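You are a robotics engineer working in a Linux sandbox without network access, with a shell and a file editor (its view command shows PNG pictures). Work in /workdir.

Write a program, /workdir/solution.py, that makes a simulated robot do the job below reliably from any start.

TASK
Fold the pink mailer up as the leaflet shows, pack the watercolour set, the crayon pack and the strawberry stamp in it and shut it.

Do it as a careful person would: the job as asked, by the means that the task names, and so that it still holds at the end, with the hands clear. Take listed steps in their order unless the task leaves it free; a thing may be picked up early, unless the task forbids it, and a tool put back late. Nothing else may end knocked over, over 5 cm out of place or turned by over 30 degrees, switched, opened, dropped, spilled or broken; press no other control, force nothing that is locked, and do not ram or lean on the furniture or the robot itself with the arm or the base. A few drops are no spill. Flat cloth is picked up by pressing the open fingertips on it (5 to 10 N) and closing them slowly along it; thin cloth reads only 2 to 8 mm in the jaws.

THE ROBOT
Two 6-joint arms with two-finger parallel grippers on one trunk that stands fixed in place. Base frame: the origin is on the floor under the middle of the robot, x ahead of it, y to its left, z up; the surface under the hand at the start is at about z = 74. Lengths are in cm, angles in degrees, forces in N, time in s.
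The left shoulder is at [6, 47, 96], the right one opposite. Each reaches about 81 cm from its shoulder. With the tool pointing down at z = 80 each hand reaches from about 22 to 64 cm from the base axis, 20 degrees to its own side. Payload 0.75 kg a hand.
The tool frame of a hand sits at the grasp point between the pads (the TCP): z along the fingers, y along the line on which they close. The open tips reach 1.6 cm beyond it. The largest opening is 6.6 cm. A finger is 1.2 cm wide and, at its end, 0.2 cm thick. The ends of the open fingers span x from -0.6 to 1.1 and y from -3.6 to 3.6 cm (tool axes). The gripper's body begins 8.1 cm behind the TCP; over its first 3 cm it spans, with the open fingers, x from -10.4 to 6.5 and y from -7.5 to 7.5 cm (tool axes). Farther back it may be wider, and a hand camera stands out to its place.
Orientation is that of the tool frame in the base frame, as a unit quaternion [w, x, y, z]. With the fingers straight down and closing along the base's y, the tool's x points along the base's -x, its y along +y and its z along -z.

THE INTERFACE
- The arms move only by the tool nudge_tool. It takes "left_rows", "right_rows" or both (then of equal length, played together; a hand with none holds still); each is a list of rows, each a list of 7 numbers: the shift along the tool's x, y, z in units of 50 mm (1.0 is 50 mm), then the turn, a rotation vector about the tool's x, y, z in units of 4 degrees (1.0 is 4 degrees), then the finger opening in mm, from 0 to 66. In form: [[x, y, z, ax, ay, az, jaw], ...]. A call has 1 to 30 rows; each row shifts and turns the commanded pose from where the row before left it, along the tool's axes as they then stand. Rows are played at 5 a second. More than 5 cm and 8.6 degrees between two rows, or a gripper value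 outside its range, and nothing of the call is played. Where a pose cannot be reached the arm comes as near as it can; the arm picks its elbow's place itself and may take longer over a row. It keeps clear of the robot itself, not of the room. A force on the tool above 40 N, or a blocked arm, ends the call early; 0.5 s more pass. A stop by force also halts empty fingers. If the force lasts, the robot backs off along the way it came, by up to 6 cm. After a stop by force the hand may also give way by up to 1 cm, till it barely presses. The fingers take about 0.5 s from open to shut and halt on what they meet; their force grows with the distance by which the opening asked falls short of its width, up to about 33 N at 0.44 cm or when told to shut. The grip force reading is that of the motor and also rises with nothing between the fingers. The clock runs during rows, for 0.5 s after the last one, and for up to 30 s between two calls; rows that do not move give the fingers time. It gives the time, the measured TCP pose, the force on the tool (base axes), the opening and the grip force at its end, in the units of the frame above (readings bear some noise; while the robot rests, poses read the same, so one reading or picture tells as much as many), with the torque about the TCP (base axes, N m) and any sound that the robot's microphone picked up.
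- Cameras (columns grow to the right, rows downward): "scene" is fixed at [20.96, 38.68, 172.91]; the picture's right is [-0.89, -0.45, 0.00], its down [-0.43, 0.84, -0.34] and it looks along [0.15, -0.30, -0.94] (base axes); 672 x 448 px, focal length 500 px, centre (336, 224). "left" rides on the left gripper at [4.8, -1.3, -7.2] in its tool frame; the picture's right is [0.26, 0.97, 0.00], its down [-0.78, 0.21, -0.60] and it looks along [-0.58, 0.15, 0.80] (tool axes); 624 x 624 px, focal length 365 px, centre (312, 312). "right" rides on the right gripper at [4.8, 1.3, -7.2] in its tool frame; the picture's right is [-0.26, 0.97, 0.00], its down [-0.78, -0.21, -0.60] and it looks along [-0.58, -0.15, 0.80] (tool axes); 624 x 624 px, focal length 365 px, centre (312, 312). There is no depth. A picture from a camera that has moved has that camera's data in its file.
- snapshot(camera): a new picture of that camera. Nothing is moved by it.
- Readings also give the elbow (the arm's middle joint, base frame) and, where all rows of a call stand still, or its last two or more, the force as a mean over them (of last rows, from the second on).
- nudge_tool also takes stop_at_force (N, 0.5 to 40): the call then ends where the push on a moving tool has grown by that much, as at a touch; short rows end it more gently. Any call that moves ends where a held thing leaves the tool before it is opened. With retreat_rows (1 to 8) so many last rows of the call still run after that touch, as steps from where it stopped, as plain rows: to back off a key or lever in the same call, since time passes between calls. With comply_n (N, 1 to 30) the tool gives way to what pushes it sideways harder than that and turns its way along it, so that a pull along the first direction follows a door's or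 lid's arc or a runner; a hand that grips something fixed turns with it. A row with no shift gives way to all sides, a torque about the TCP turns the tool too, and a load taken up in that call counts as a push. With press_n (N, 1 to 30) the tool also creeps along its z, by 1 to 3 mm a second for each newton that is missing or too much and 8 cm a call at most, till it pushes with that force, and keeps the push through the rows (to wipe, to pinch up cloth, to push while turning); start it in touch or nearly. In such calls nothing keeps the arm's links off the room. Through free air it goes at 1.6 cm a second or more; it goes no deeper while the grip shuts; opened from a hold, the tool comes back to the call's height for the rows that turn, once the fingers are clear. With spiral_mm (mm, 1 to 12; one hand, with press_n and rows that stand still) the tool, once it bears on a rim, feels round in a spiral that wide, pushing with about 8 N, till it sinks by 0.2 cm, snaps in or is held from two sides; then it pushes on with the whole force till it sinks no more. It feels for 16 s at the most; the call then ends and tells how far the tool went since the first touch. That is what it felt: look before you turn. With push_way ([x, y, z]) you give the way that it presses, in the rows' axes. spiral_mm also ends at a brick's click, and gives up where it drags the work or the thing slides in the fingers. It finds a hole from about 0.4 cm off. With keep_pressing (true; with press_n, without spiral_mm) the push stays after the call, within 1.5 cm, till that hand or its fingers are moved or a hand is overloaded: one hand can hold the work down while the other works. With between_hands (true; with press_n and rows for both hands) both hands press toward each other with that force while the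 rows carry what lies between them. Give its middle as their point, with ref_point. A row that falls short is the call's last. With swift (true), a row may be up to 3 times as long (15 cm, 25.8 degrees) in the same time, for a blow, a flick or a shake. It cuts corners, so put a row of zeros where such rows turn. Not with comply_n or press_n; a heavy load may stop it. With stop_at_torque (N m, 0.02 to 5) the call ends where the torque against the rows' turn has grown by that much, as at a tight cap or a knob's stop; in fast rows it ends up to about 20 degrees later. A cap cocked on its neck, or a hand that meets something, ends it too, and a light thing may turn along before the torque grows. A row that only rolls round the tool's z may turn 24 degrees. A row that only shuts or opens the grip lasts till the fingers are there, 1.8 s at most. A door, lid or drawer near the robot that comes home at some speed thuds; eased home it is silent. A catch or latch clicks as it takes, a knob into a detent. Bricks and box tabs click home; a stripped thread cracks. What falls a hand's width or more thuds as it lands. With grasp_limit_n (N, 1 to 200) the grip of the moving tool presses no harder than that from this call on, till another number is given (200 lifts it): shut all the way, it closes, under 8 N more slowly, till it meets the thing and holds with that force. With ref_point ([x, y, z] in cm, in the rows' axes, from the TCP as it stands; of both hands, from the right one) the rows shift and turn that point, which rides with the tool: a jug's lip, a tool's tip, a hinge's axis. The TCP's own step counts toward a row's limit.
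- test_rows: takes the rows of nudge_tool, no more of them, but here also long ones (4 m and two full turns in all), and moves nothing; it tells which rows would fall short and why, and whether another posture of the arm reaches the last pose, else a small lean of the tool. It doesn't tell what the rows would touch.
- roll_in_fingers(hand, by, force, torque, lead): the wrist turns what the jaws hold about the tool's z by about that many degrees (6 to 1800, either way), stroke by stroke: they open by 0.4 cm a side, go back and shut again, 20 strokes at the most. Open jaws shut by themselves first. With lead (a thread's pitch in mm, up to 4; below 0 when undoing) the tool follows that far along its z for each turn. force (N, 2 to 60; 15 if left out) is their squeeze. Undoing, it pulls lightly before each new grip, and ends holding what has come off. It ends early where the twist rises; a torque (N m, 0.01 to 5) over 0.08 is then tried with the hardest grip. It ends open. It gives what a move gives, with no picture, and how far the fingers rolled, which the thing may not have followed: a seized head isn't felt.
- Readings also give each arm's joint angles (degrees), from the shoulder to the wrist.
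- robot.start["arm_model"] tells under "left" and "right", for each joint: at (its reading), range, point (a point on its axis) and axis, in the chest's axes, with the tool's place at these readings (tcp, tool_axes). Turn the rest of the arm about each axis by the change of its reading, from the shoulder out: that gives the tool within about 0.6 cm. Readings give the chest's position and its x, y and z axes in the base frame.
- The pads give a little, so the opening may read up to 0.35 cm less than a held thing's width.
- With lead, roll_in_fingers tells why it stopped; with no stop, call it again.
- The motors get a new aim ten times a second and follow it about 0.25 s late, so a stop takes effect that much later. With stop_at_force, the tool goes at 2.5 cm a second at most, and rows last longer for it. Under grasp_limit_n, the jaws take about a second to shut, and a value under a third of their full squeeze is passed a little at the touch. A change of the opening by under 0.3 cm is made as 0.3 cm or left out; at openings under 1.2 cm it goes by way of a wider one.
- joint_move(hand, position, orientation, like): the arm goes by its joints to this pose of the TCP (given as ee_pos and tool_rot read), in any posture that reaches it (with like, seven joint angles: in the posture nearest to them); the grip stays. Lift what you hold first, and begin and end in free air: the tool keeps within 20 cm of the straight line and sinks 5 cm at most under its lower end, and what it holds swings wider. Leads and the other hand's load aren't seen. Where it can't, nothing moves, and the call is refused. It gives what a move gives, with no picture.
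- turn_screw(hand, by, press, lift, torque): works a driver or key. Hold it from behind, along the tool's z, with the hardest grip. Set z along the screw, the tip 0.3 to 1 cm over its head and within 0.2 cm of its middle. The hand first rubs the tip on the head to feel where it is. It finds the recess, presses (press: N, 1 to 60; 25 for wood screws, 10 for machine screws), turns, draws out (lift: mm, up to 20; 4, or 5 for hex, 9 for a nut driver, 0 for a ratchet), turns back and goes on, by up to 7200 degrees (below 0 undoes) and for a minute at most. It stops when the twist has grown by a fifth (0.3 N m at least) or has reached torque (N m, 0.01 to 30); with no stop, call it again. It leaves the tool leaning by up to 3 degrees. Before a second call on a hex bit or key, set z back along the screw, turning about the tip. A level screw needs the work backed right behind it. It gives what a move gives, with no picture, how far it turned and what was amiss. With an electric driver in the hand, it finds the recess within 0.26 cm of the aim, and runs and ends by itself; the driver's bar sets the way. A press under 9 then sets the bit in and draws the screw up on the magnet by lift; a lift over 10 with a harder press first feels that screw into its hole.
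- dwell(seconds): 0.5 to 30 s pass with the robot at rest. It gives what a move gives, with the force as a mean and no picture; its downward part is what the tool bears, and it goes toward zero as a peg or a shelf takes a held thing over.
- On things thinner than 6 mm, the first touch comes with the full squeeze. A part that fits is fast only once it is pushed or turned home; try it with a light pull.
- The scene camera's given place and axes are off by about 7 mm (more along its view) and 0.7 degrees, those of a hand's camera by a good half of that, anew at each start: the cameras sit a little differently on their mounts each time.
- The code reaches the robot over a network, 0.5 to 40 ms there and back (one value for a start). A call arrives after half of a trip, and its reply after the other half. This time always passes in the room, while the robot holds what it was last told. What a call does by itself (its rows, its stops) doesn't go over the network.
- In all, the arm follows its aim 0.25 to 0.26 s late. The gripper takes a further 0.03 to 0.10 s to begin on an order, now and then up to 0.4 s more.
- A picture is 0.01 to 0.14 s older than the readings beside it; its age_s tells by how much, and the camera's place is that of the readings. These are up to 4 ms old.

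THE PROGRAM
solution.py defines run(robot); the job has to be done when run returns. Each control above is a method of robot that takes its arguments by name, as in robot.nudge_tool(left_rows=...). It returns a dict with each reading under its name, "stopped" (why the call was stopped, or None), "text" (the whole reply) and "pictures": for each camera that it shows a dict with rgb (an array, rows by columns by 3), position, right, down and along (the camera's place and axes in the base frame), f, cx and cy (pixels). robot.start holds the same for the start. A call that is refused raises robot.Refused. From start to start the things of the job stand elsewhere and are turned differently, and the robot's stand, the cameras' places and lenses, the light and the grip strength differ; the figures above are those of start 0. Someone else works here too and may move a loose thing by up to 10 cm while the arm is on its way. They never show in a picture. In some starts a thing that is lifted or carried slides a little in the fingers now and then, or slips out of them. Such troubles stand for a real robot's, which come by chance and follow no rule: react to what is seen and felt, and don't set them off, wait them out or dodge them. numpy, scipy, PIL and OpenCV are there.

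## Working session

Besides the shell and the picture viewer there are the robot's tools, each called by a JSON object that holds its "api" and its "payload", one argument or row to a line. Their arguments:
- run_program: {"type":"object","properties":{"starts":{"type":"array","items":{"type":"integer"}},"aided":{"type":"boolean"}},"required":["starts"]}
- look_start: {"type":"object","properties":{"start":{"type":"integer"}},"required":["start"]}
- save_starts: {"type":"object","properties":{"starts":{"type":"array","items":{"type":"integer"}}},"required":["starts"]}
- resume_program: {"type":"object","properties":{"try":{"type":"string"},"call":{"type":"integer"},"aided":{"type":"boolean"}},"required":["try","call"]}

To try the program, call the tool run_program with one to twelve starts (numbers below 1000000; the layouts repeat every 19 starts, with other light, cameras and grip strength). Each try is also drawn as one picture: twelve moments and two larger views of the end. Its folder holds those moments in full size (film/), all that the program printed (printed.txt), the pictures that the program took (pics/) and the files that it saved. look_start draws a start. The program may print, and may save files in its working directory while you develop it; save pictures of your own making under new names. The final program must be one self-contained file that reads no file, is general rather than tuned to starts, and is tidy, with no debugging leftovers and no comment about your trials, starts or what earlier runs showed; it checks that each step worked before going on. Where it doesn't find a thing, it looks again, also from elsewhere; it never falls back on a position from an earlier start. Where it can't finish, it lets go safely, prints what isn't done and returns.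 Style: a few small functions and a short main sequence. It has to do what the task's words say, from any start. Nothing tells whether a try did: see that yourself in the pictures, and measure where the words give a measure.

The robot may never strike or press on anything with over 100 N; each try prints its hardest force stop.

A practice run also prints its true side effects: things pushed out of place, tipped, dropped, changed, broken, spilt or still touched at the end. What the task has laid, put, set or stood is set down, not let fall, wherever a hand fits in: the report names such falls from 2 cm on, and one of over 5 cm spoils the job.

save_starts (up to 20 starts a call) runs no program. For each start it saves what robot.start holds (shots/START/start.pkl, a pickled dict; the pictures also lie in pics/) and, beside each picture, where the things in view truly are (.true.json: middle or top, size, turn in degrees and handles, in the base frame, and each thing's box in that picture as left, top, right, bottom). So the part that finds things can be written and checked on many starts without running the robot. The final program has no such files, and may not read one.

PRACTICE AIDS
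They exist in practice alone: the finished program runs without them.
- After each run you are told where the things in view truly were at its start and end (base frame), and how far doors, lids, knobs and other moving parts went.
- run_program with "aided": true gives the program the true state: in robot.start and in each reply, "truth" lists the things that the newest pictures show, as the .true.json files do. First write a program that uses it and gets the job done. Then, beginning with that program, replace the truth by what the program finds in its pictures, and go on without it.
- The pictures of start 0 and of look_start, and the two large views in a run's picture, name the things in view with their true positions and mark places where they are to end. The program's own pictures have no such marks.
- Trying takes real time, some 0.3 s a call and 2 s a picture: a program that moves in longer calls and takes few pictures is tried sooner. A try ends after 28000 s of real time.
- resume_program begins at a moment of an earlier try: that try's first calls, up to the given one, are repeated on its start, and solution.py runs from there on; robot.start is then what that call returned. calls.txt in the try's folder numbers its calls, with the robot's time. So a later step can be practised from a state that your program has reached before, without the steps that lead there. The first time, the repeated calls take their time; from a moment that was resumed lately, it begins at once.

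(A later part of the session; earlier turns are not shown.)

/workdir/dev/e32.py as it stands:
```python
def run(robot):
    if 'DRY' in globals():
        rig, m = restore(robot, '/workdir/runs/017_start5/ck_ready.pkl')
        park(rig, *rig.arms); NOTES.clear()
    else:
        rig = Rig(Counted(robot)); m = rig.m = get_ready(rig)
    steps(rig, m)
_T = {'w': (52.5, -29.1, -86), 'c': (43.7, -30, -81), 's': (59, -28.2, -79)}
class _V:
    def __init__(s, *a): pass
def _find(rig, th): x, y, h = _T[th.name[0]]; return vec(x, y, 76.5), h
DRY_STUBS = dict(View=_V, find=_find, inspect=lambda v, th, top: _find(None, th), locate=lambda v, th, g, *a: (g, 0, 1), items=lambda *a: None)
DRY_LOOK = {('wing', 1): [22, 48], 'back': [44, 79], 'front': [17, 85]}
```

```bash
cd /workdir; ls; ls src dev; wc -l src/*.py; cat go.sh build.sh last.sh
```

```text
__pycache__
build.sh
dev
go.sh
last.sh
pics
runs
shots
solution.py
src
start0
dev:
all.py
clear.py
crop.py
devlib.py
dry.py
dryf.sh
e1.py
e10.py
e11.py
e12.py
e13.py
e14.py
e15.py
e16.py
e17.py
e18.py
e19.py
e2.py
e20.py
e21.py
e22.py
e23.py
e24.py
e25.py
e26.py
e27.py
e28.py
e29.py
e3.py
e30.py
e31.py
e32.py
e33.py
e34.py
e4.py
e5.py
e6.py
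e7.py
e8.py
e9.py
fit0.py
fit1.py
fit2.py
fitA.py
fitB.py
geo1.py
kin.py
lib0.py
maps.py
mont.py
ortho.py
search.py
st.py
t1.py
t2.py

src:
a_head.py
b_arm.py
c_vision.py
d_setup.py
e_fold.py
f_pack.py
g_shut.py
h_main.py
   73 src/a_head.py
  229 src/b_arm.py
  326 src/c_vision.py
   88 src/d_setup.py
  274 src/e_fold.py
  172 src/f_pack.py
   69 src/g_shut.py
   49 src/h_main.py
 1280 total
#!/bin/bash
# go.sh            : dev build that runs all steps from the start
# go.sh TRY CALL FIRST [LAST] : dev build that resumes
cd /workdir
if [ -z "$1" ]; then ./build.sh dev/e32.py; else
printf "def run(robot):\n    rig, m = at(robot, '$1', $2)\n    steps(rig, m, $3, ${4:-99})\n" > dev/e_resume.py; ./build.sh dev/e_resume.py; fi
#!/bin/bash
# usage: build.sh exp.py  (dev build)   |  build.sh final
cd /workdir
if [ "$1" = final ]; then cat src/*.py | grep -v '#DEV$' > solution.py; else cat src/*.py dev/devlib.py $1 > solution.py; fi
cat src/*.py dev/devlib.py > dev/all.py
python3 -m py_compile solution.py
#!/bin/bash
# usage: last.sh [try-number] [lines]
d=$(ls -d /workdir/runs/${1}*/ | tail -1); echo $d; cat $d/log.txt | grep -v '^  aligned' | tail -n ${2:-400} | cut -c1-${3:-230}; tail -3 $d/printed.txt
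```

```bash
cd /workdir; cat src/a_head.py src/b_arm.py
```

```text
"""Fold the pink mailer, pack the three things from the board in it and shut it.

Lengths are in cm and angles in degrees. The mailer's frame has its origin on the table under the middle of the
bottom panel, u (first axis) toward the lid, v to the left and w up.
"""
import re
from contextlib import suppress
from typing import NamedTuple

import cv2
import numpy as np
from scipy.ndimage import map_coordinates
from scipy.optimize import least_squares
from scipy.spatial.transform import Rotation

X, Y, Z = np.eye(3)
SIDE = {"left": 1, "right": -1}
TABLE = 74.0


class Trouble(Exception):
    """A step did not work."""


def vec(*values):
    return np.array(values, float)


def unit(v):
    return np.asarray(v, float) / np.linalg.norm(v)


def sin(angle):
    return np.sin(np.radians(angle))


def cos(angle):
    return np.cos(np.radians(angle))


def wrap(angle, period=360.0):
    return (angle + period / 2) % period - period / 2


def rot(axis, angle):
    """Rotation matrix about a unit axis."""
    x, y, z = axis
    k = np.array([[0, -z, y], [z, 0, -x], [-y, x, 0]])
    return np.eye(3) + sin(angle) * k + (1 - cos(angle)) * k @ k


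def from_rotvec(v):
    return Rotation.from_rotvec(v, degrees=True).as_matrix()


def to_rotvec(matrix):
    return Rotation.from_matrix(matrix).as_rotvec(degrees=True)


def axes(z, y):
    """Tool axes with the fingers along z, closing as nearly along y as possible."""
    z = unit(z)
    y = unit(y - z * np.dot(y, z))
    return np.column_stack([np.cross(y, z), y, z])


def leaning(heading, lean):
    """The direction of fingers that lean this far from straight down, the tips leading toward `heading`."""
    return vec(cos(heading) * sin(lean), sin(heading) * sin(lean), -cos(lean))


def level(heading):
    return vec(cos(heading), sin(heading), 0)

# ---------------------------------------------------------------- arms

UPPER_ARM, ELBOW_BEND, FOREARM, WRIST_TO_TCP = 30.59, 11.23, 30.0, 19.98
WRIST_AXES = np.array([[0, 0, 1], [0, 1, 0], [-1, 0, 0.0]])
JOINT_LOW, JOINT_HIGH = vec(-60, -60, 20, -150, 8, -171), vec(120, 67, 160, 150, 122, 171)
STIFFNESS = vec(135, 135, 165, 40, 70, 40)  # of the joints, N m per radian
OPEN, SHUT = 66.0, 0.0
HAND_OUTLINE = np.array([(x, y * s, -8.1) for x, y in ((6.5, 3), (2.3, 7.5), (-2.3, 7.5), (-10.4, 2.6)) for s in (1, -1)])
PARKED = vec(-3, 0, 101, 24, 83, -102)  # joint readings with the hand out of the way, its camera toward the mailer
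CHEST = 17.8  # x of the robot's front


def forward(side, q):
    """TCP position and tool axes at these six joint angles."""
    turn = rot(Z, -side * q[0])
    p = vec(6, 47 * side, 96) + turn @ rot(Y, q[1] + ELBOW_BEND) @ Z * UPPER_ARM
    turn = turn @ rot(Y, q[1] + q[2] - 90)
    p = p + turn[:, 0] * FOREARM
    turn = turn @ rot(X, -side * q[3]) @ rot(Y, q[4]) @ rot(X, -side * q[5])
    return p + turn[:, 0] * WRIST_TO_TCP, turn @ WRIST_AXES


def inverse(side, p, tool):
    """Joint angles for a TCP pose, or None where it is out of reach."""
    w = p - tool[:, 2] * WRIST_TO_TCP - vec(6, 47 * side, 96)
    d = np.linalg.norm(w)
    if not 10 < d < UPPER_ARM + FOREARM - 0.01:
        return None
    heading = np.degrees(np.arctan2(w[1], w[0]))
    shoulder = np.degrees(np.arctan2(np.hypot(w[0], w[1]), w[2])
                          - np.arccos((d * d + UPPER_ARM ** 2 - FOREARM ** 2) / (2 * d * UPPER_ARM)))
    elbow = 180 - np.degrees(np.arccos((UPPER_ARM ** 2 + FOREARM ** 2 - d * d) / (2 * UPPER_ARM * FOREARM)))
    m = (rot(Z, heading) @ rot(Y, shoulder + elbow - 90)).T @ tool @ WRIST_AXES.T
    roll, pitch, spin = np.degrees([np.arctan2(m[1, 0], -m[2, 0]), np.arccos(np.clip(m[0, 0], -1, 1)),
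                                    np.arctan2(m[0, 1], m[0, 2])])
    return vec(-side * heading, shoulder - ELBOW_BEND, elbow + ELBOW_BEND, -side * roll, pitch, -side * spin)


def lag(side, q, way):
    """How far each joint stays behind its command, by weight and by friction, having last moved that way."""
    p, tool = forward(side, q)
    reach = np.linalg.norm((p - 14 * tool[:, 2])[:2] - (6, 47 * side))
    return vec(0.18, 0.0245 * reach, 0.55, 0.15, 0.25, 0.2) * way - vec(0, 0.031 * reach, 0.3, 0, 0, 0)


def wind_up(side, q, push):
    """How far each joint's command has to lead for the fingertips to push with this force."""
    poses = [forward(side, q + step) for step in np.vstack([np.zeros(6), np.eye(6)])]
    tips = np.array([p + 1.6 * tool[:, 2] for p, tool in poses])
    return np.degrees(np.degrees((tips[1:] - tips[0]) / 100) @ push / STIFFNESS)


class Pose(NamedTuple):
    """A TCP position, tool axes, an opening in mm, and the force that the hand is to exert there."""
    p: np.ndarray
    tool: np.ndarray
    jaw: float
    push: np.ndarray = np.zeros(3)

    def shifted(self, way):
        return self._replace(p=self.p + way, push=np.zeros(3))

    def backed(self, distance):
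        return self.shifted(-distance * self.tool[:, 2])

    def toward(self, other, share):
        p, jaw, push = (self[i] + (other[i] - self[i]) * share for i in (0, 2, 3))
        return Pose(p, self.tool @ from_rotvec(to_rotvec(self.tool.T @ other.tool) * share), jaw, push)

    def rows_to(self, other, step):
        return 1 + int(max(np.linalg.norm(other.p - self.p) / step, abs(other.jaw - self.jaw) / 16,
                           np.linalg.norm(to_rotvec(self.tool.T @ other.tool)) / 4,
                           np.linalg.norm((other.push - self.push) * (1, 1, 0.3))))


class Arm:
    """One arm: its calibration, where it is meant to be and what it was last told."""

    def __init__(self, name, reading):
        self.name, self.side = name, SIDE[name]
        self.offset = np.zeros(6)  # true joint angles minus read ones
        self.mount = np.zeros(6)  # shift and turn of the camera on its mount
        self.sag = np.zeros(3)  # commanded place minus the one reached, apart from friction
        self.jaw = OPEN
        self.update(reading)
        self.restart()

    def restart(self):
        """Carry on from where the arm stands."""
        self.aim = self.drive = self.read.copy()
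        self.push = np.zeros(3)
        self.trail = np.zeros(6)  # -1 to 1: the way each joint last moved
        self.told = forward(self.side, self.read + lag(self.side, self.read, 0))

    def update(self, reading):
        self.read = np.delete(reading[self.name + "_joint angles"], 2)
        self.width = reading[self.name + "_grip_width"]
        self.force = np.array(reading[self.name + "_force"])

    def pose(self):
        """Where the TCP truly is."""
        return forward(self.side, self.read + self.offset)

    def goal(self):
        """Where the TCP is meant to be."""
        return Pose(*forward(self.side, self.aim + self.offset), self.jaw, self.push)

    def parked(self):
        return np.allclose(self.aim, PARKED, atol=3)

    def learn(self):
        self.sag = np.clip(self.sag + self.goal()[0] - self.pose()[0], -1, 1)

    def joints(self, p, tool):
        """The joint readings at which the TCP truly has this pose, or None."""
        q = inverse(self.side, p, tool)
        if q is None:
            return None
        q = q - self.offset
        return q if np.all((q > JOINT_LOW) & (q < JOINT_HIGH)) else None

    def at_ease(self, pose):
        """Whether the hand takes this pose well within its reach and clear of the robot's front."""
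        q, wrist = self.joints(pose.p, pose.tool), pose.backed(WRIST_TO_TCP).p - (6, 47 * self.side, 96)
        return (q is not None and abs(q[5]) < 160 and np.linalg.norm(wrist) < 56.5
                and (pose.p + HAND_OUTLINE @ pose.tool.T)[:, 0].min() > CHEST + 1)

    def row(self, q, jaw, push):
        """The row that takes the arm on to the joint readings q, with its friction made up for."""
        p, tool = forward(self.side, q)
        drive = inverse(self.side, p + self.sag, tool)
        drive = q if drive is None or np.abs(drive - q).max() > 20 else drive
        drive = drive + wind_up(self.side, q, push) if push.any() else drive
        self.trail = np.clip(self.trail + (drive - self.drive) / 0.25, -1, 1)
        self.aim, self.drive, self.jaw, self.push = q, drive, jaw, push
        p, tool = forward(self.side, drive + lag(self.side, drive, self.trail))
        p0, tool0 = self.told
        shift, swing = p - p0, to_rotvec(tool0.T @ tool)
        share = 1 / max(1, np.linalg.norm(shift) / 4.9, np.linalg.norm(swing) / 8.4)
        self.told = p0 + shift * share, tool0 @ from_rotvec(swing * share)
        return [float(x) for x in (*tool0.T @ shift * share / 5, *swing * share / 4, jaw)]

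    def reach(self, p, tool):
        q = self.joints(p, tool)
        if q is None:
            raise Trouble(f"the {self.name} hand can't reach {np.round(p, 1)}")
        return q

    def sweep(self, q, jaw):
        """Joint readings and openings, row by row, on the way to q by the joints."""
        poses = [forward(self.side, self.aim + (q - self.aim) * t) for t in np.linspace(0, 1, 13)]
        n = 12 * max(max(np.linalg.norm(b[0] - a[0]) / 2.8, np.linalg.norm(to_rotvec(a[1].T @ b[1])) / 6.0)
                     for a, b in zip(poses, poses[1:]))
        return [(self.aim + (q - self.aim) * t, jaw, np.zeros(3)) for t in np.linspace(0, 1, int(n) + 2)[1:]]


class Rig:
    """The robot with both arms and the scene camera's calibration."""

    def __init__(self, robot):
        self.robot = robot
        self.left, self.right = self.arms = [Arm(name, robot.start) for name in SIDE]
        self.scene_mount = np.zeros(6)
        self.align()

    def other(self, arm):
        return self.right if arm is self.left else self.left

    def play(self, tracks, **options):
        """Play {arm: track} together. Card that gives way in the jaws ends a call too; then the rest is played anew."""
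        n, done = max(len(track) for track in tracks.values()), 0
        tracks = {arm: track + track[-1:] * (n - len(track)) for arm, track in tracks.items()}
        while done < n:
            rows = {f"{arm.name}_rows": [arm.row(*step) for step in track[done:done + 30]] for arm, track in tracks.items()}
            self.update(self.robot.nudge_tool(**rows, **options))
            stop = self.reply["stopped"] or ("out of reach" in self.reply["text"] and "a hand fell short")
            if not stop:
                done += 30
                continue
            print("STOP", stop[:90])  #DEV
            tracks = {arm: tracks.get(arm) or [(arm.aim, arm.jaw, arm.push)] * n for arm in self.arms}
            self.align()
            if "held thing" not in stop:
                raise Trouble(stop)
            done += max(int(re.search(r"row (\d+)", stop)[1]) - 1, 1)

    def update(self, reply):
        self.reply = reply
        for arm in self.arms:
            arm.update(reply)

    def move(self, paths, step=1.0, **options):
        """Take each arm of {arm: poses} along straight lines through its poses, all in step."""
        tracks, last = {arm: [] for arm in paths}, {arm: arm.goal() for arm in paths}
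        for stage in zip(*paths.values()):
            n = max(last[arm].rows_to(pose, step) for arm, pose in zip(paths, stage))
            for arm, pose in zip(paths, stage):
                between = [last[arm].toward(pose, share) for share in np.arange(1, n + 1) / n]
                tracks[arm] += [(arm.reach(p, tool), jaw, push) for p, tool, jaw, push in between]
                last[arm] = pose
        for arm, track in tracks.items():
            if np.abs(np.diff([arm.aim] + [row[0] for row in track], axis=0)).max() > 40:
                raise Trouble(f"the {arm.name} wrist would have to flip")
        self.play(tracks, **options)

    def approach(self, paths, step=1.5):
        """Go by the joints to the first pose and on through the others, in free air; learn where the hands rest."""
        for arm in paths:
            arm.sag = np.zeros(3)
        self.play({arm: arm.sweep(arm.reach(*poses[0][:2]), poses[0].jaw) for arm, poses in paths.items()})
        self.move({arm: poses[1:] for arm, poses in paths.items()}, step)
        for arm in paths:
            arm.learn()

    def wait(self, seconds):
        self.update(self.robot.dwell(seconds=seconds))

    def align(self):
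        """Name the hands' present poses outright, so that later rows add to a command that is known."""
        for arm in self.arms:
            arm.restart()
        for arm in self.arms:
            p, tool = arm.told
            with suppress(self.robot.Refused):
                self.update(self.robot.joint_move(
                    hand=arm.name, position=p.tolist(), like=np.insert(arm.read, 2, 0).tolist(),
                    orientation=np.roll(Rotation.from_matrix(tool).as_quat(), 1).tolist()))
                print("  aligned", arm.name, (forward(arm.side, arm.read)[0] - forward(arm.side, arm.aim)[0]).round(1), self.reply["time_s"], self.reply["stopped"])  #DEV
```

```bash
cd /workdir; cat src/c_vision.py src/d_setup.py
```

```text
# ---------------------------------------------------------------- the mailer's shape

CARD = 0.3  # thickness
HALF_DEPTH, HALF_WIDTH, HEIGHT = 6.65, 10.83, 6.8


def mirrored(half):
    return half + [(u, -v) for u, v in reversed(half)]


def panel_table():
    """name: (parent, point on its crease, crease axis for folding up, outline in the flat blank)."""
    panels = {
        "base": (None, (0, 0), X, mirrored([(-6.65, 10.83), (6.65, 10.83)])),
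        "front": ("base", (-6.65, 0), Y, mirrored([(-13.3, 1.2), (-13.3, 10.5), (-6.65, 10.5)]) + [(-12.4, 0)]),
        "back": ("base", (6.65, 0), -Y, mirrored([(6.65, 10.5), (13.45, 10.5)])),
        "lid": ("back", (13.45, 0), -Y, mirrored([(13.45, 9.7), (26.15, 9.7)])),
        "tuck": ("lid", (26.15, 0), -Y, mirrored([(26.15, 9.23), (30.5, 9.23), (31.9, 8.65), (32.5, 7.27)])),
    }
    ear = [(6.85, 10.5), (6.9, 16.65), (11.77, 16.65), (13.07, 14.1), (13.25, 10.5)]
    wing = [(13.6, 9.7), (14.5, 11.97), (15.95, 13.5), (17.8, 14.8), (19.3, 15.53), (23.7, 15.53), (25.7, 9.7)]
    for s in (1, -1):
        for name, parent, v, outline in (
                ("front ear", "front", 10.5, [(-u, v) for u, v in ear]),
                ("back ear", "back", 10.5, ear),
                ("wing", "lid", 9.7, wing),
                ("outer", "base", 10.83, [(-6.7, 10.83), (-6.7, 17.65), (6.7, 17.65), (6.7, 10.83)]),
                ("top", ("outer", s), 17.65, [(-6.4, 17.65), (-6.4, 18.34), (6.4, 18.34), (6.4, 17.65)]),
                ("inner", ("top", s), 18.34, [(-6.35, 18.34), (-6.1, 24.87), (6.1, 24.87), (6.35, 18.34)])):
            panels[name, s] = (parent, (0, s * v), s * X, [(a, s * b) for a, b in outline])
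    return {name: (parent, vec(*point, CARD / 2), axis, np.array([(u, v, CARD / 2) for u, v in outline]))
            for name, (parent, point, axis, outline) in panels.items()}


PANELS = panel_table()
SLOTS = [np.array([(u + a, v + b, CARD / 2) for a, b in ((-1.35, -0.2), (1.35, -0.2), (1.35, 0.2), (-1.35, 0.2))])
         for u in (-3.4, 3.4) for v in (-10.14, 10.14)]


class Mailer:
    """Where the mailer lies and how far each crease is folded."""

    def __init__(self, x, y, yaw):
        self.state = {"x": x, "y": y, "yaw": yaw, **{name: 0.0 for name in PANELS}}

    def but(self, changes):
        """The same mailer with some entries of its state changed."""
        other = Mailer(0, 0, 0)
        other.state = {**self.state, **changes}
        return other

    def frame(self):
        return vec(self.state["x"], self.state["y"], TABLE), rot(Z, self.state["yaw"])

    def placements(self):
        """name: (turn, shift) that take a panel from the flat blank to the base frame."""
        origin, turn = self.frame()
        placed = {None: (turn, origin)}
        for name, (parent, point, axis, _) in PANELS.items():
            turn, shift = placed[parent]
            fold = turn @ rot(axis, self.state[name])
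            placed[name] = fold, shift + turn @ point - fold @ point
        return placed

    def touch(self, point, z, y, jaw=SHUT, finger=0, push=(0, 0, 0)):
        """The pose with a fingertip (1 or -1 along y; 0: their middle) resting on a point; all in the mailer's frame."""
        origin, turn = self.frame()
        tool = turn @ axes(z, y)
        tip = tool @ vec(0.25, finger * jaw / 20, 1.6) - Z * (np.abs(tool[2, :2]) @ (0.6, 0.2))
        return Pose(origin + turn @ point - tip, tool, jaw, turn @ push)

    def pinch(self, name, point, z, y, jaw=SHUT):
        """The pose with the TCP at a point (u, v) of a panel; point and tool axes are given as in the flat blank."""
        turn, shift = self.placements()[name]
        return Pose(shift + turn @ vec(*point, CARD / 2), turn @ axes(z, y), jaw)

    def outlines(self):
        """The corners of the panels, then those of the slots."""
        placed = self.placements()
        shapes = [(name, panel[3]) for name, panel in PANELS.items()] + [("base", slot) for slot in SLOTS]
        return [outline @ placed[name][0].T + placed[name][1] for name, outline in shapes]

    def edge_points(self):
        corners = np.vstack(self.outlines())
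        return corners[EDGE_FROM] + (corners[EDGE_TO] - corners[EDGE_FROM]) * EDGE_SHARE[:, None]


def edge_samples(spacing=0.6):
    """For points spread along all edges: the corners they lie between and how far along."""
    samples, first = [], 0
    for outline in Mailer(0, 0, 0).outlines():
        for i, j in zip(range(len(outline)), np.roll(range(len(outline)), -1)):
            n = int(np.linalg.norm(outline[j] - outline[i]) / spacing)
            samples += [(first + i, first + j, (k + 0.5) / n) for k in range(n if n > 1 else 0)]
        first += len(outline)
    return (np.array(column) for column in zip(*samples))


EDGE_FROM, EDGE_TO, EDGE_SHARE = edge_samples()


# ---------------------------------------------------------------- pictures

CAMERA_PLACE = vec(4.82, -1.27, -7.22)  # of the left hand, in its tool frame; the right one is mirrored
CAMERA_AXES = axes(vec(-0.578, 0.152, 0.802), vec(-0.775, 0.204, -0.597))


class View:
    """A picture, and the calibrated camera that took it."""

    def __init__(self, rig, arm=None):
        name = arm.name if arm else "scene"
        reply = rig.robot.snapshot(camera=name)
        picture = reply["pictures"][name]
        rig.truth = self.truth = reply.get("truth")  #DEV
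        self.rig, self.arm, self.rgb, self.f = rig, arm, picture["rgb"], picture["f"]
        self.centre = vec(picture["cx"], picture["cy"]) - 0.5
        self.given = np.array(picture["position"]), axes(picture["along"], np.array(picture["down"]))
        self.read = arm.read.copy() if arm else None
        self.aim()

    def aim(self):
        """Work out the camera's true place and axes from the present calibration."""
        if self.arm:
            mirror = vec(1, self.arm.side, 1)
            p, tool = forward(self.arm.side, self.read + self.arm.offset)
            self.place = p + tool @ (CAMERA_PLACE * mirror + self.arm.mount[:3])
            self.axes = tool @ from_rotvec(self.arm.mount[3:]) @ (
                CAMERA_AXES * mirror[:, None] * vec(self.arm.side, 1, 1))
        else:
            self.place = self.given[0] + self.rig.scene_mount[:3]
            self.axes = from_rotvec(self.rig.scene_mount[3:]) @ self.given[1]

    def depth(self, points):
        return (points - self.place) @ self.axes[:, 2]

    def project(self, points):
        seen = (points - self.place) @ self.axes
        return seen[..., :2] / np.maximum(seen[..., 2:], 0.5) * self.f + self.centre

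    def colours(self):
        """How pink each pixel is (below 0: the blue table), and whether it shows something other than the robot."""
        r, g, b = cv2.split(cv2.GaussianBlur(self.rgb.astype(np.float32), (0, 0), 0.8))
        pink = np.minimum(r - g, r + b - 2 * g + 10) / (r + g + b + 60)
        return pink, (r + g + b > 330) | (b - r > 0.09 * (r + g + b) + 12) | (pink > 0.075) & (r - g > 20)

    def votes(self):
        """1 where the picture is pink, 0 on the robot and -1 elsewhere."""
        pink, clear = self.colours()
        return np.where(pink > 0.04, 1, -1).astype(np.float32) * clear

    def plan(self, image, height, middle, reach, scale):
        """An image of this view as seen from above on a level plane: rows along x, columns along y."""
        ticks = np.arange(-reach * scale, reach * scale + 1) / scale
        x, y = np.meshgrid(ticks + middle[0], ticks + middle[1], indexing="ij")
        points = np.stack([x, y, np.full_like(x, height)], -1)
        pixels = np.where(self.depth(points)[..., None] > 1, self.project(points), -9).astype(np.float32)
        return cv2.remap(image, pixels[..., 0], pixels[..., 1], cv2.INTER_LINEAR)

    def silhouette(self, mailer):
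        mask = np.zeros(self.rgb.shape[:2], np.uint8)
        for i, outline in enumerate(mailer.outlines()):
            if self.depth(outline).min() > 0.5 or i < len(PANELS):
                corners = np.clip(self.project(in_front(outline, self)), -3e3, 3e3)
                if len(corners) > 2 and (i < len(PANELS) or not mailer.state["front"]):
                    cv2.fillPoly(mask, [np.round(corners * 8).astype(np.int32)], int(i < len(PANELS)), shift=3)
        return mask


def in_front(outline, view, near=2.0):
    """The part of a polygon that lies in front of the camera."""
    kept, depth = [], view.depth(outline) - near
    for a, b, da, db in zip(outline, np.roll(outline, -1, 0), depth, np.roll(depth, -1)):
        if da > 0:
            kept.append(a)
        if da * db < 0:
            kept.append(a + (b - a) * da / (da - db))
    return np.reshape(kept, (-1, 3))


def sample(image, pixels):
    return map_coordinates(image, [pixels[..., 1], pixels[..., 0]], order=1, output=np.float32)


def match_edges(view, mailer, reach):
    """Seek the mailer's outline within `reach` pixels of where it is expected: (samples, pixels, normals)."""
    corners, points = np.vstack(mailer.outlines()), mailer.edge_points()
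    pixels = view.project(points)
    along = view.project(points + (corners[EDGE_TO] - corners[EDGE_FROM]) * 0.01) - pixels
    normals = along[:, ::-1] * vec(1, -1) / (np.linalg.norm(along, axis=1, keepdims=True) + 1e-9)
    mask = view.silhouette(mailer)
    sides = sample(mask, pixels - 2 * normals) - sample(mask, pixels + 2 * normals)
    inside = np.all((pixels > 4) & (pixels < np.array(mask.shape[::-1]) - 5), axis=1)
    index = np.flatnonzero((np.abs(sides) > 0.7) & inside & (view.depth(points) > 3))
    normals = normals[index] * np.sign(sides[index])[:, None]
    steps = np.arange(-reach - 4, reach + 5)
    lines = pixels[index, None] + normals[:, None] * steps[:, None]
    pink, clear = (sample(image, lines) for image in view.colours())
    fits = (pink[:, 1:-7] > 0.045) & (clear[:, 1:-7] > 0.9) & (
        (pink[:, 7:-1] < 0.02) & (clear[:, 7:-1] > 0.9) | (pink[:, 6:-2] < 0.0) & (clear[:, 6:-2] > 0.9))
    drop = (pink[:, 2:-6] + pink[:, 3:-5] - pink[:, 5:-3] - pink[:, 6:-2]) / 2
    score = drop * fits / (1 + (steps[4:-4] / reach) ** 2)
    best, rows = np.clip(score.argmax(1), 1, 2 * reach - 1), np.arange(len(index))
    before, at, after = (np.maximum(drop[rows, best + k], 0) for k in (-1, 0, 1))
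    shift = steps[4:-4][best] + (after - before) / (before + at + after + 1e-9)
    found = score.max(1) > 0.03
    return index[found], (pixels[index] + normals * shift[:, None])[found], normals[found]


def fit_edges(views, mailer, start, spread, apply, reaches, extra=lambda: ()):
    """Adjust values, which `apply` puts into effect, till the outline matches. Gives the pixel errors left."""
    values = start
    for reach in reaches:
        apply(values)
        matches = [match_edges(view, mailer, reach) for view in views]

        def errors(trial):
            apply(trial)
            points = mailer.edge_points()
            return np.concatenate([((view.project(points[index]) - pixels) * normals).sum(1)
                                   for view, (index, pixels, normals) in zip(views, matches)])

        def cost(trial):
            e = errors(trial) / max(reach / 5, 1)
            return np.r_[np.sign(e) * np.sqrt(np.log1p(e * e)), (trial - start) / spread * 2, extra()]

        values = least_squares(cost, values, x_scale=spread, max_nfev=8).x
    return errors(values)


def fit_mailer(views, mailer, spread, reaches=(30, 18, 10, 6, 4)):
    """Refine those entries of the mailer's state that `spread` names, each uncertain by about that much."""
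    def apply(values):
        mailer.state.update(zip(spread, values))

    start = vec(*(mailer.state[name] for name in spread))
    return fit_edges(views, mailer, start, vec(*spread.values()), apply, reaches)


def scan(views, mailer, choices):
    """Set entries of the state, one by one, to that choice with which the mailer covers the most pink and the least else."""
    votes = [view.votes() for view in views]

    def merit(name, value):
        shapes = (view.silhouette(mailer.but({name: value})) for view in views)
        return sum(cv2.mean(vote, shape)[0] * cv2.countNonZero(shape) for vote, shape in zip(votes, shapes))

    for name, values in choices.items():
        mailer.state[name] = max(values, key=lambda value: merit(name, value) - 3 * abs(value - mailer.state[name]))


def seek(view, mailer, reach=80):
    """If the mailer's silhouette covers clearly more pink when shifted or turned, put it there."""
    votes, middle = np.pad(view.votes(), reach), mailer.frame()[0] + 4 * Z
    pixels_per_cm = (view.project(middle + np.array([X, Y])) - view.project(middle)).T
    shape = view.silhouette(mailer)
    best = (shape * view.votes()).sum() + 0.15 * shape.sum(), {}
    for yaw in mailer.state["yaw"] + np.arange(-60, 61, 6):
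        shape = view.silhouette(mailer.but({"yaw": yaw})).astype(np.float32)
        _, score, _, pixel = cv2.minMaxLoc(cv2.matchTemplate(votes, shape, cv2.TM_CCORR))
        if score > best[0]:
            x, y = middle[:2] + np.linalg.solve(pixels_per_cm, vec(*pixel) - reach)
            best = score, {"x": x, "y": y, "yaw": yaw}
    if best[1]: print("MOVED", np.round(list(best[1].values()), 1), np.round([mailer.state[k] for k in ("x", "y", "yaw")], 1))  #DEV
    mailer.state.update(best[1])


def find_blank(view):
    """Match the flat blank's shape against the pink in the scene picture."""
    scale, middle, reach = 2, (38, 5), 70
    pink, clear = view.colours()
    votes = view.plan(np.where(pink > 0.05, 1, -1).astype(np.float32) * clear, TABLE, middle, reach, scale)
    best = (0, None)
    for yaw in range(-180, 180, 3):
        shape = np.zeros((72 * scale + 1,) * 2, np.float32)
        for outline in Mailer(36, 36, yaw).outlines()[:len(PANELS)]:
            cv2.fillPoly(shape, [np.round(outline[:, 1::-1] * scale).astype(np.int32)], 1)
        shape = 2 * shape - cv2.dilate(shape, np.ones((9, 9)))
        _, score, _, (column, row) = cv2.minMaxLoc(cv2.matchTemplate(votes, shape, cv2.TM_CCORR))
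        if score > best[0]:
            best = score, Mailer(middle[0] - reach + row / scale + 36, middle[1] - reach + column / scale + 36, yaw)
    return best[1] if best[0] > 600 * scale ** 2 else None


FINGERTIPS = np.array([[0.82, -3.3, 1.6], [0.82, 3.3, 1.6]])  # the corners next to the camera, with open jaws


def find_fingertips(views):
    """The pixels of both fingertips: the fingers are what stays dark in all of one hand's pictures."""
    dark = cv2.GaussianBlur(np.max([view.rgb for view in views], axis=(0, 3)), (0, 0), 0.8) < 120
    rows, columns = np.nonzero(dark)
    pixels, side, found = np.c_[columns, rows].astype(float), views[0].arm.side, []
    for tip, way in zip(expected_fingertips(views[0])[::side], (vec(0.7 * side, -0.7), vec(-0.15 * side, -1))):
        near = pixels[np.linalg.norm(pixels - tip, axis=1) < 70]
        found.append(near[np.argsort(near @ way)[-3:]].mean(0) + way if len(near) > 3 else tip)
    return np.array(found[::side])


def expected_fingertips(view):
    p, tool = forward(view.arm.side, view.read + view.arm.offset)
    return view.project(p + FINGERTIPS @ tool.T)


def calibrate(rig, mailer, views):
    """Fit the joints' offsets, the cameras' mounts and the blank's place to pictures of the flat blank."""
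    own = [[view for view in views if view.arm is arm] for arm in rig.arms]
    tips = [find_fingertips(group) for group in own]

    def apply(values):
        mailer.state.update(zip(("x", "y", "yaw"), values))
        (rig.scene_mount, rig.left.offset, rig.left.mount, rig.right.offset,
         rig.right.mount) = values[3:].reshape(5, 6).copy()
        for view in views:
            view.aim()

    def tip_errors():
        return np.ravel([expected_fingertips(group[0]) - pixels for group, pixels in zip(own, tips)]) * 1.5

    start = np.r_[[mailer.state[name] for name in ("x", "y", "yaw")], np.zeros(30)]
    spread = np.r_[3, 3, 3, [0.7] * 6, [0.8, 0.6, 0.6, 3, 2, 4, *[0.35] * 6] * 2]
    errors = fit_edges(views, mailer, start, spread, apply, (70, 50, 35, 20, 10, 6, 4), tip_errors)
    print("calib", len(errors), np.median(np.abs(errors)).round(2), np.mean(np.abs(errors) < 2.5).round(2), "tips", (tip_errors() / 1.5).round(1), np.round([mailer.state[k] for k in ("x", "y", "yaw")], 2))  #DEV
    print(" offsets", *[a.offset.round(1) for a in rig.arms]); dump_views("views.pkl", views, mailer)  #DEV
    return len(errors) > 600 and np.mean(np.abs(errors) < 2.5) > 0.7



# ---------------------------------------------------------------- getting ready and looking

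PLACE = ("x", "y", "yaw")


def park(rig, *arms):
    rig.play({arm: arm.sweep(PARKED, OPEN) for arm in arms})


def way_out(arm, pose):
    """Poses that lead the hand back from this one and out to its own side, in front of the lid."""
    back = pose.backed(12 if pose.tool[2, 2] > -0.95 else 7).shifted(Z)
    return [back, back.shifted(vec(-3, 9 * arm.side, 3))]


def back_off(rig, *arms):
    """Take the hands off whatever they hold or press on."""
    paths = {}
    for arm in arms:
        if not arm.parked():
            loose = arm.goal().shifted(0)._replace(jaw=arm.jaw or min(10 * arm.width + 28, OPEN))
            paths[arm] = [loose, loose, loose.shifted(1.5 * Z), *way_out(arm, loose)]
    for count in (5, 4, 3):
        with suppress(Trouble):
            return paths and rig.move({arm: path[:count] for arm, path in paths.items()}, 1.5)


def let_go(rig, *arms):
    busy = [arm for arm in arms if not arm.parked()]
    if busy:
        back_off(rig, *busy)
        park(rig, *busy)


def viewpoint(arm, target, heading, lean, facing, distance):
    """Joint readings at which the hand's camera, turned toward `facing`, looks at the target; or None."""
    tool = axes(leaning(heading, lean), rot(Z, facing) @ Y)
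    mirror = vec(1, arm.side, 1)
    p = target - tool @ (CAMERA_AXES[:, 2] * mirror * distance + CAMERA_PLACE * mirror)
    return arm.joints(p, tool) if p[2] > TABLE + 8 and min(p[0], p[0] - 14 * tool[0, 2]) > 30 else None


def survey(rig, arm, mailer, count=7):
    """Pictures of the flat blank from postures that differ as much as possible."""
    origin, turn = mailer.frame()
    target = origin + turn @ vec(6, 0, 0)
    options = [viewpoint(arm, target, heading, lean, facing, distance)
               for heading in range(0, 360, 45) for lean in (10, 25, 40) for facing in range(0, 360, 30)
               for distance in (24, 30, 36)]
    options = np.array([q for q in options if q is not None and abs(q[3]) < 60 and 30 < q[4] and abs(q[5]) < 150
                        and (forward(arm.side, q)[1] @ CAMERA_AXES[:, 2])[2] < -0.75 and forward(arm.side, q)[0][0] < 50])
    weight = vec(2, 1, 1, 1.5, 1, 0.5)
    chosen = [options[np.argmin(np.abs((options - options.mean(0)) * weight).sum(1))]]
    while len(chosen) < count:
        chosen.append(options[np.argmax(np.min([np.linalg.norm((options - q) * weight, axis=1) for q in chosen], 0))])
    views = []
    for q in sorted(chosen, key=lambda q: -q[5]) + [PARKED]:
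        rig.play({arm: arm.sweep(q, OPEN)})
        views.append(View(rig, arm))
    return views


def get_ready(rig):
    """Find the blank and calibrate arms and cameras on it."""
    for _ in range(3):
        park(rig, *rig.arms)
        scene = View(rig)
        mailer = find_blank(scene) or find_blank(View(rig, rig.left)) or find_blank(View(rig, rig.right))
        if mailer:
            fit_mailer([scene], mailer, {"x": 2, "y": 2, "yaw": 3}, (8, 4))
            if calibrate(rig, mailer, [scene] + survey(rig, rig.left, mailer) + survey(rig, rig.right, mailer)):
                return mailer
    raise Trouble("the flat mailer can't be made out")


def look(rig, mailer, *creases):
    """Update the mailer's place and folds from the scene camera and those of parked hands; `creases` may be anywhere."""
    views = [View(rig)] + [View(rig, arm) for arm in rig.arms if arm.parked()]
    record(rig, mailer, views, creases)  #DEV
    seek(views[0], mailer)
    spread = {**{name: 6 for name in PANELS if mailer.state[name] or name in creases}, "x": 0.6, "y": 0.6, "yaw": 1.5}
    scan(views, mailer, {name: np.arange(-12, 112, 6) for name in creases})
    for steps in (np.arange(-3, 4), np.arange(-2, 3) / 2):
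        scan(views, mailer, {name: mailer.state[name] + steps * step for name, step in spread.items()})
    errors = fit_mailer(views, mailer, spread, (8, 5, 4))
    report(rig, mailer, views, errors, [k for k in spread if k in PANELS])  #DEV
```

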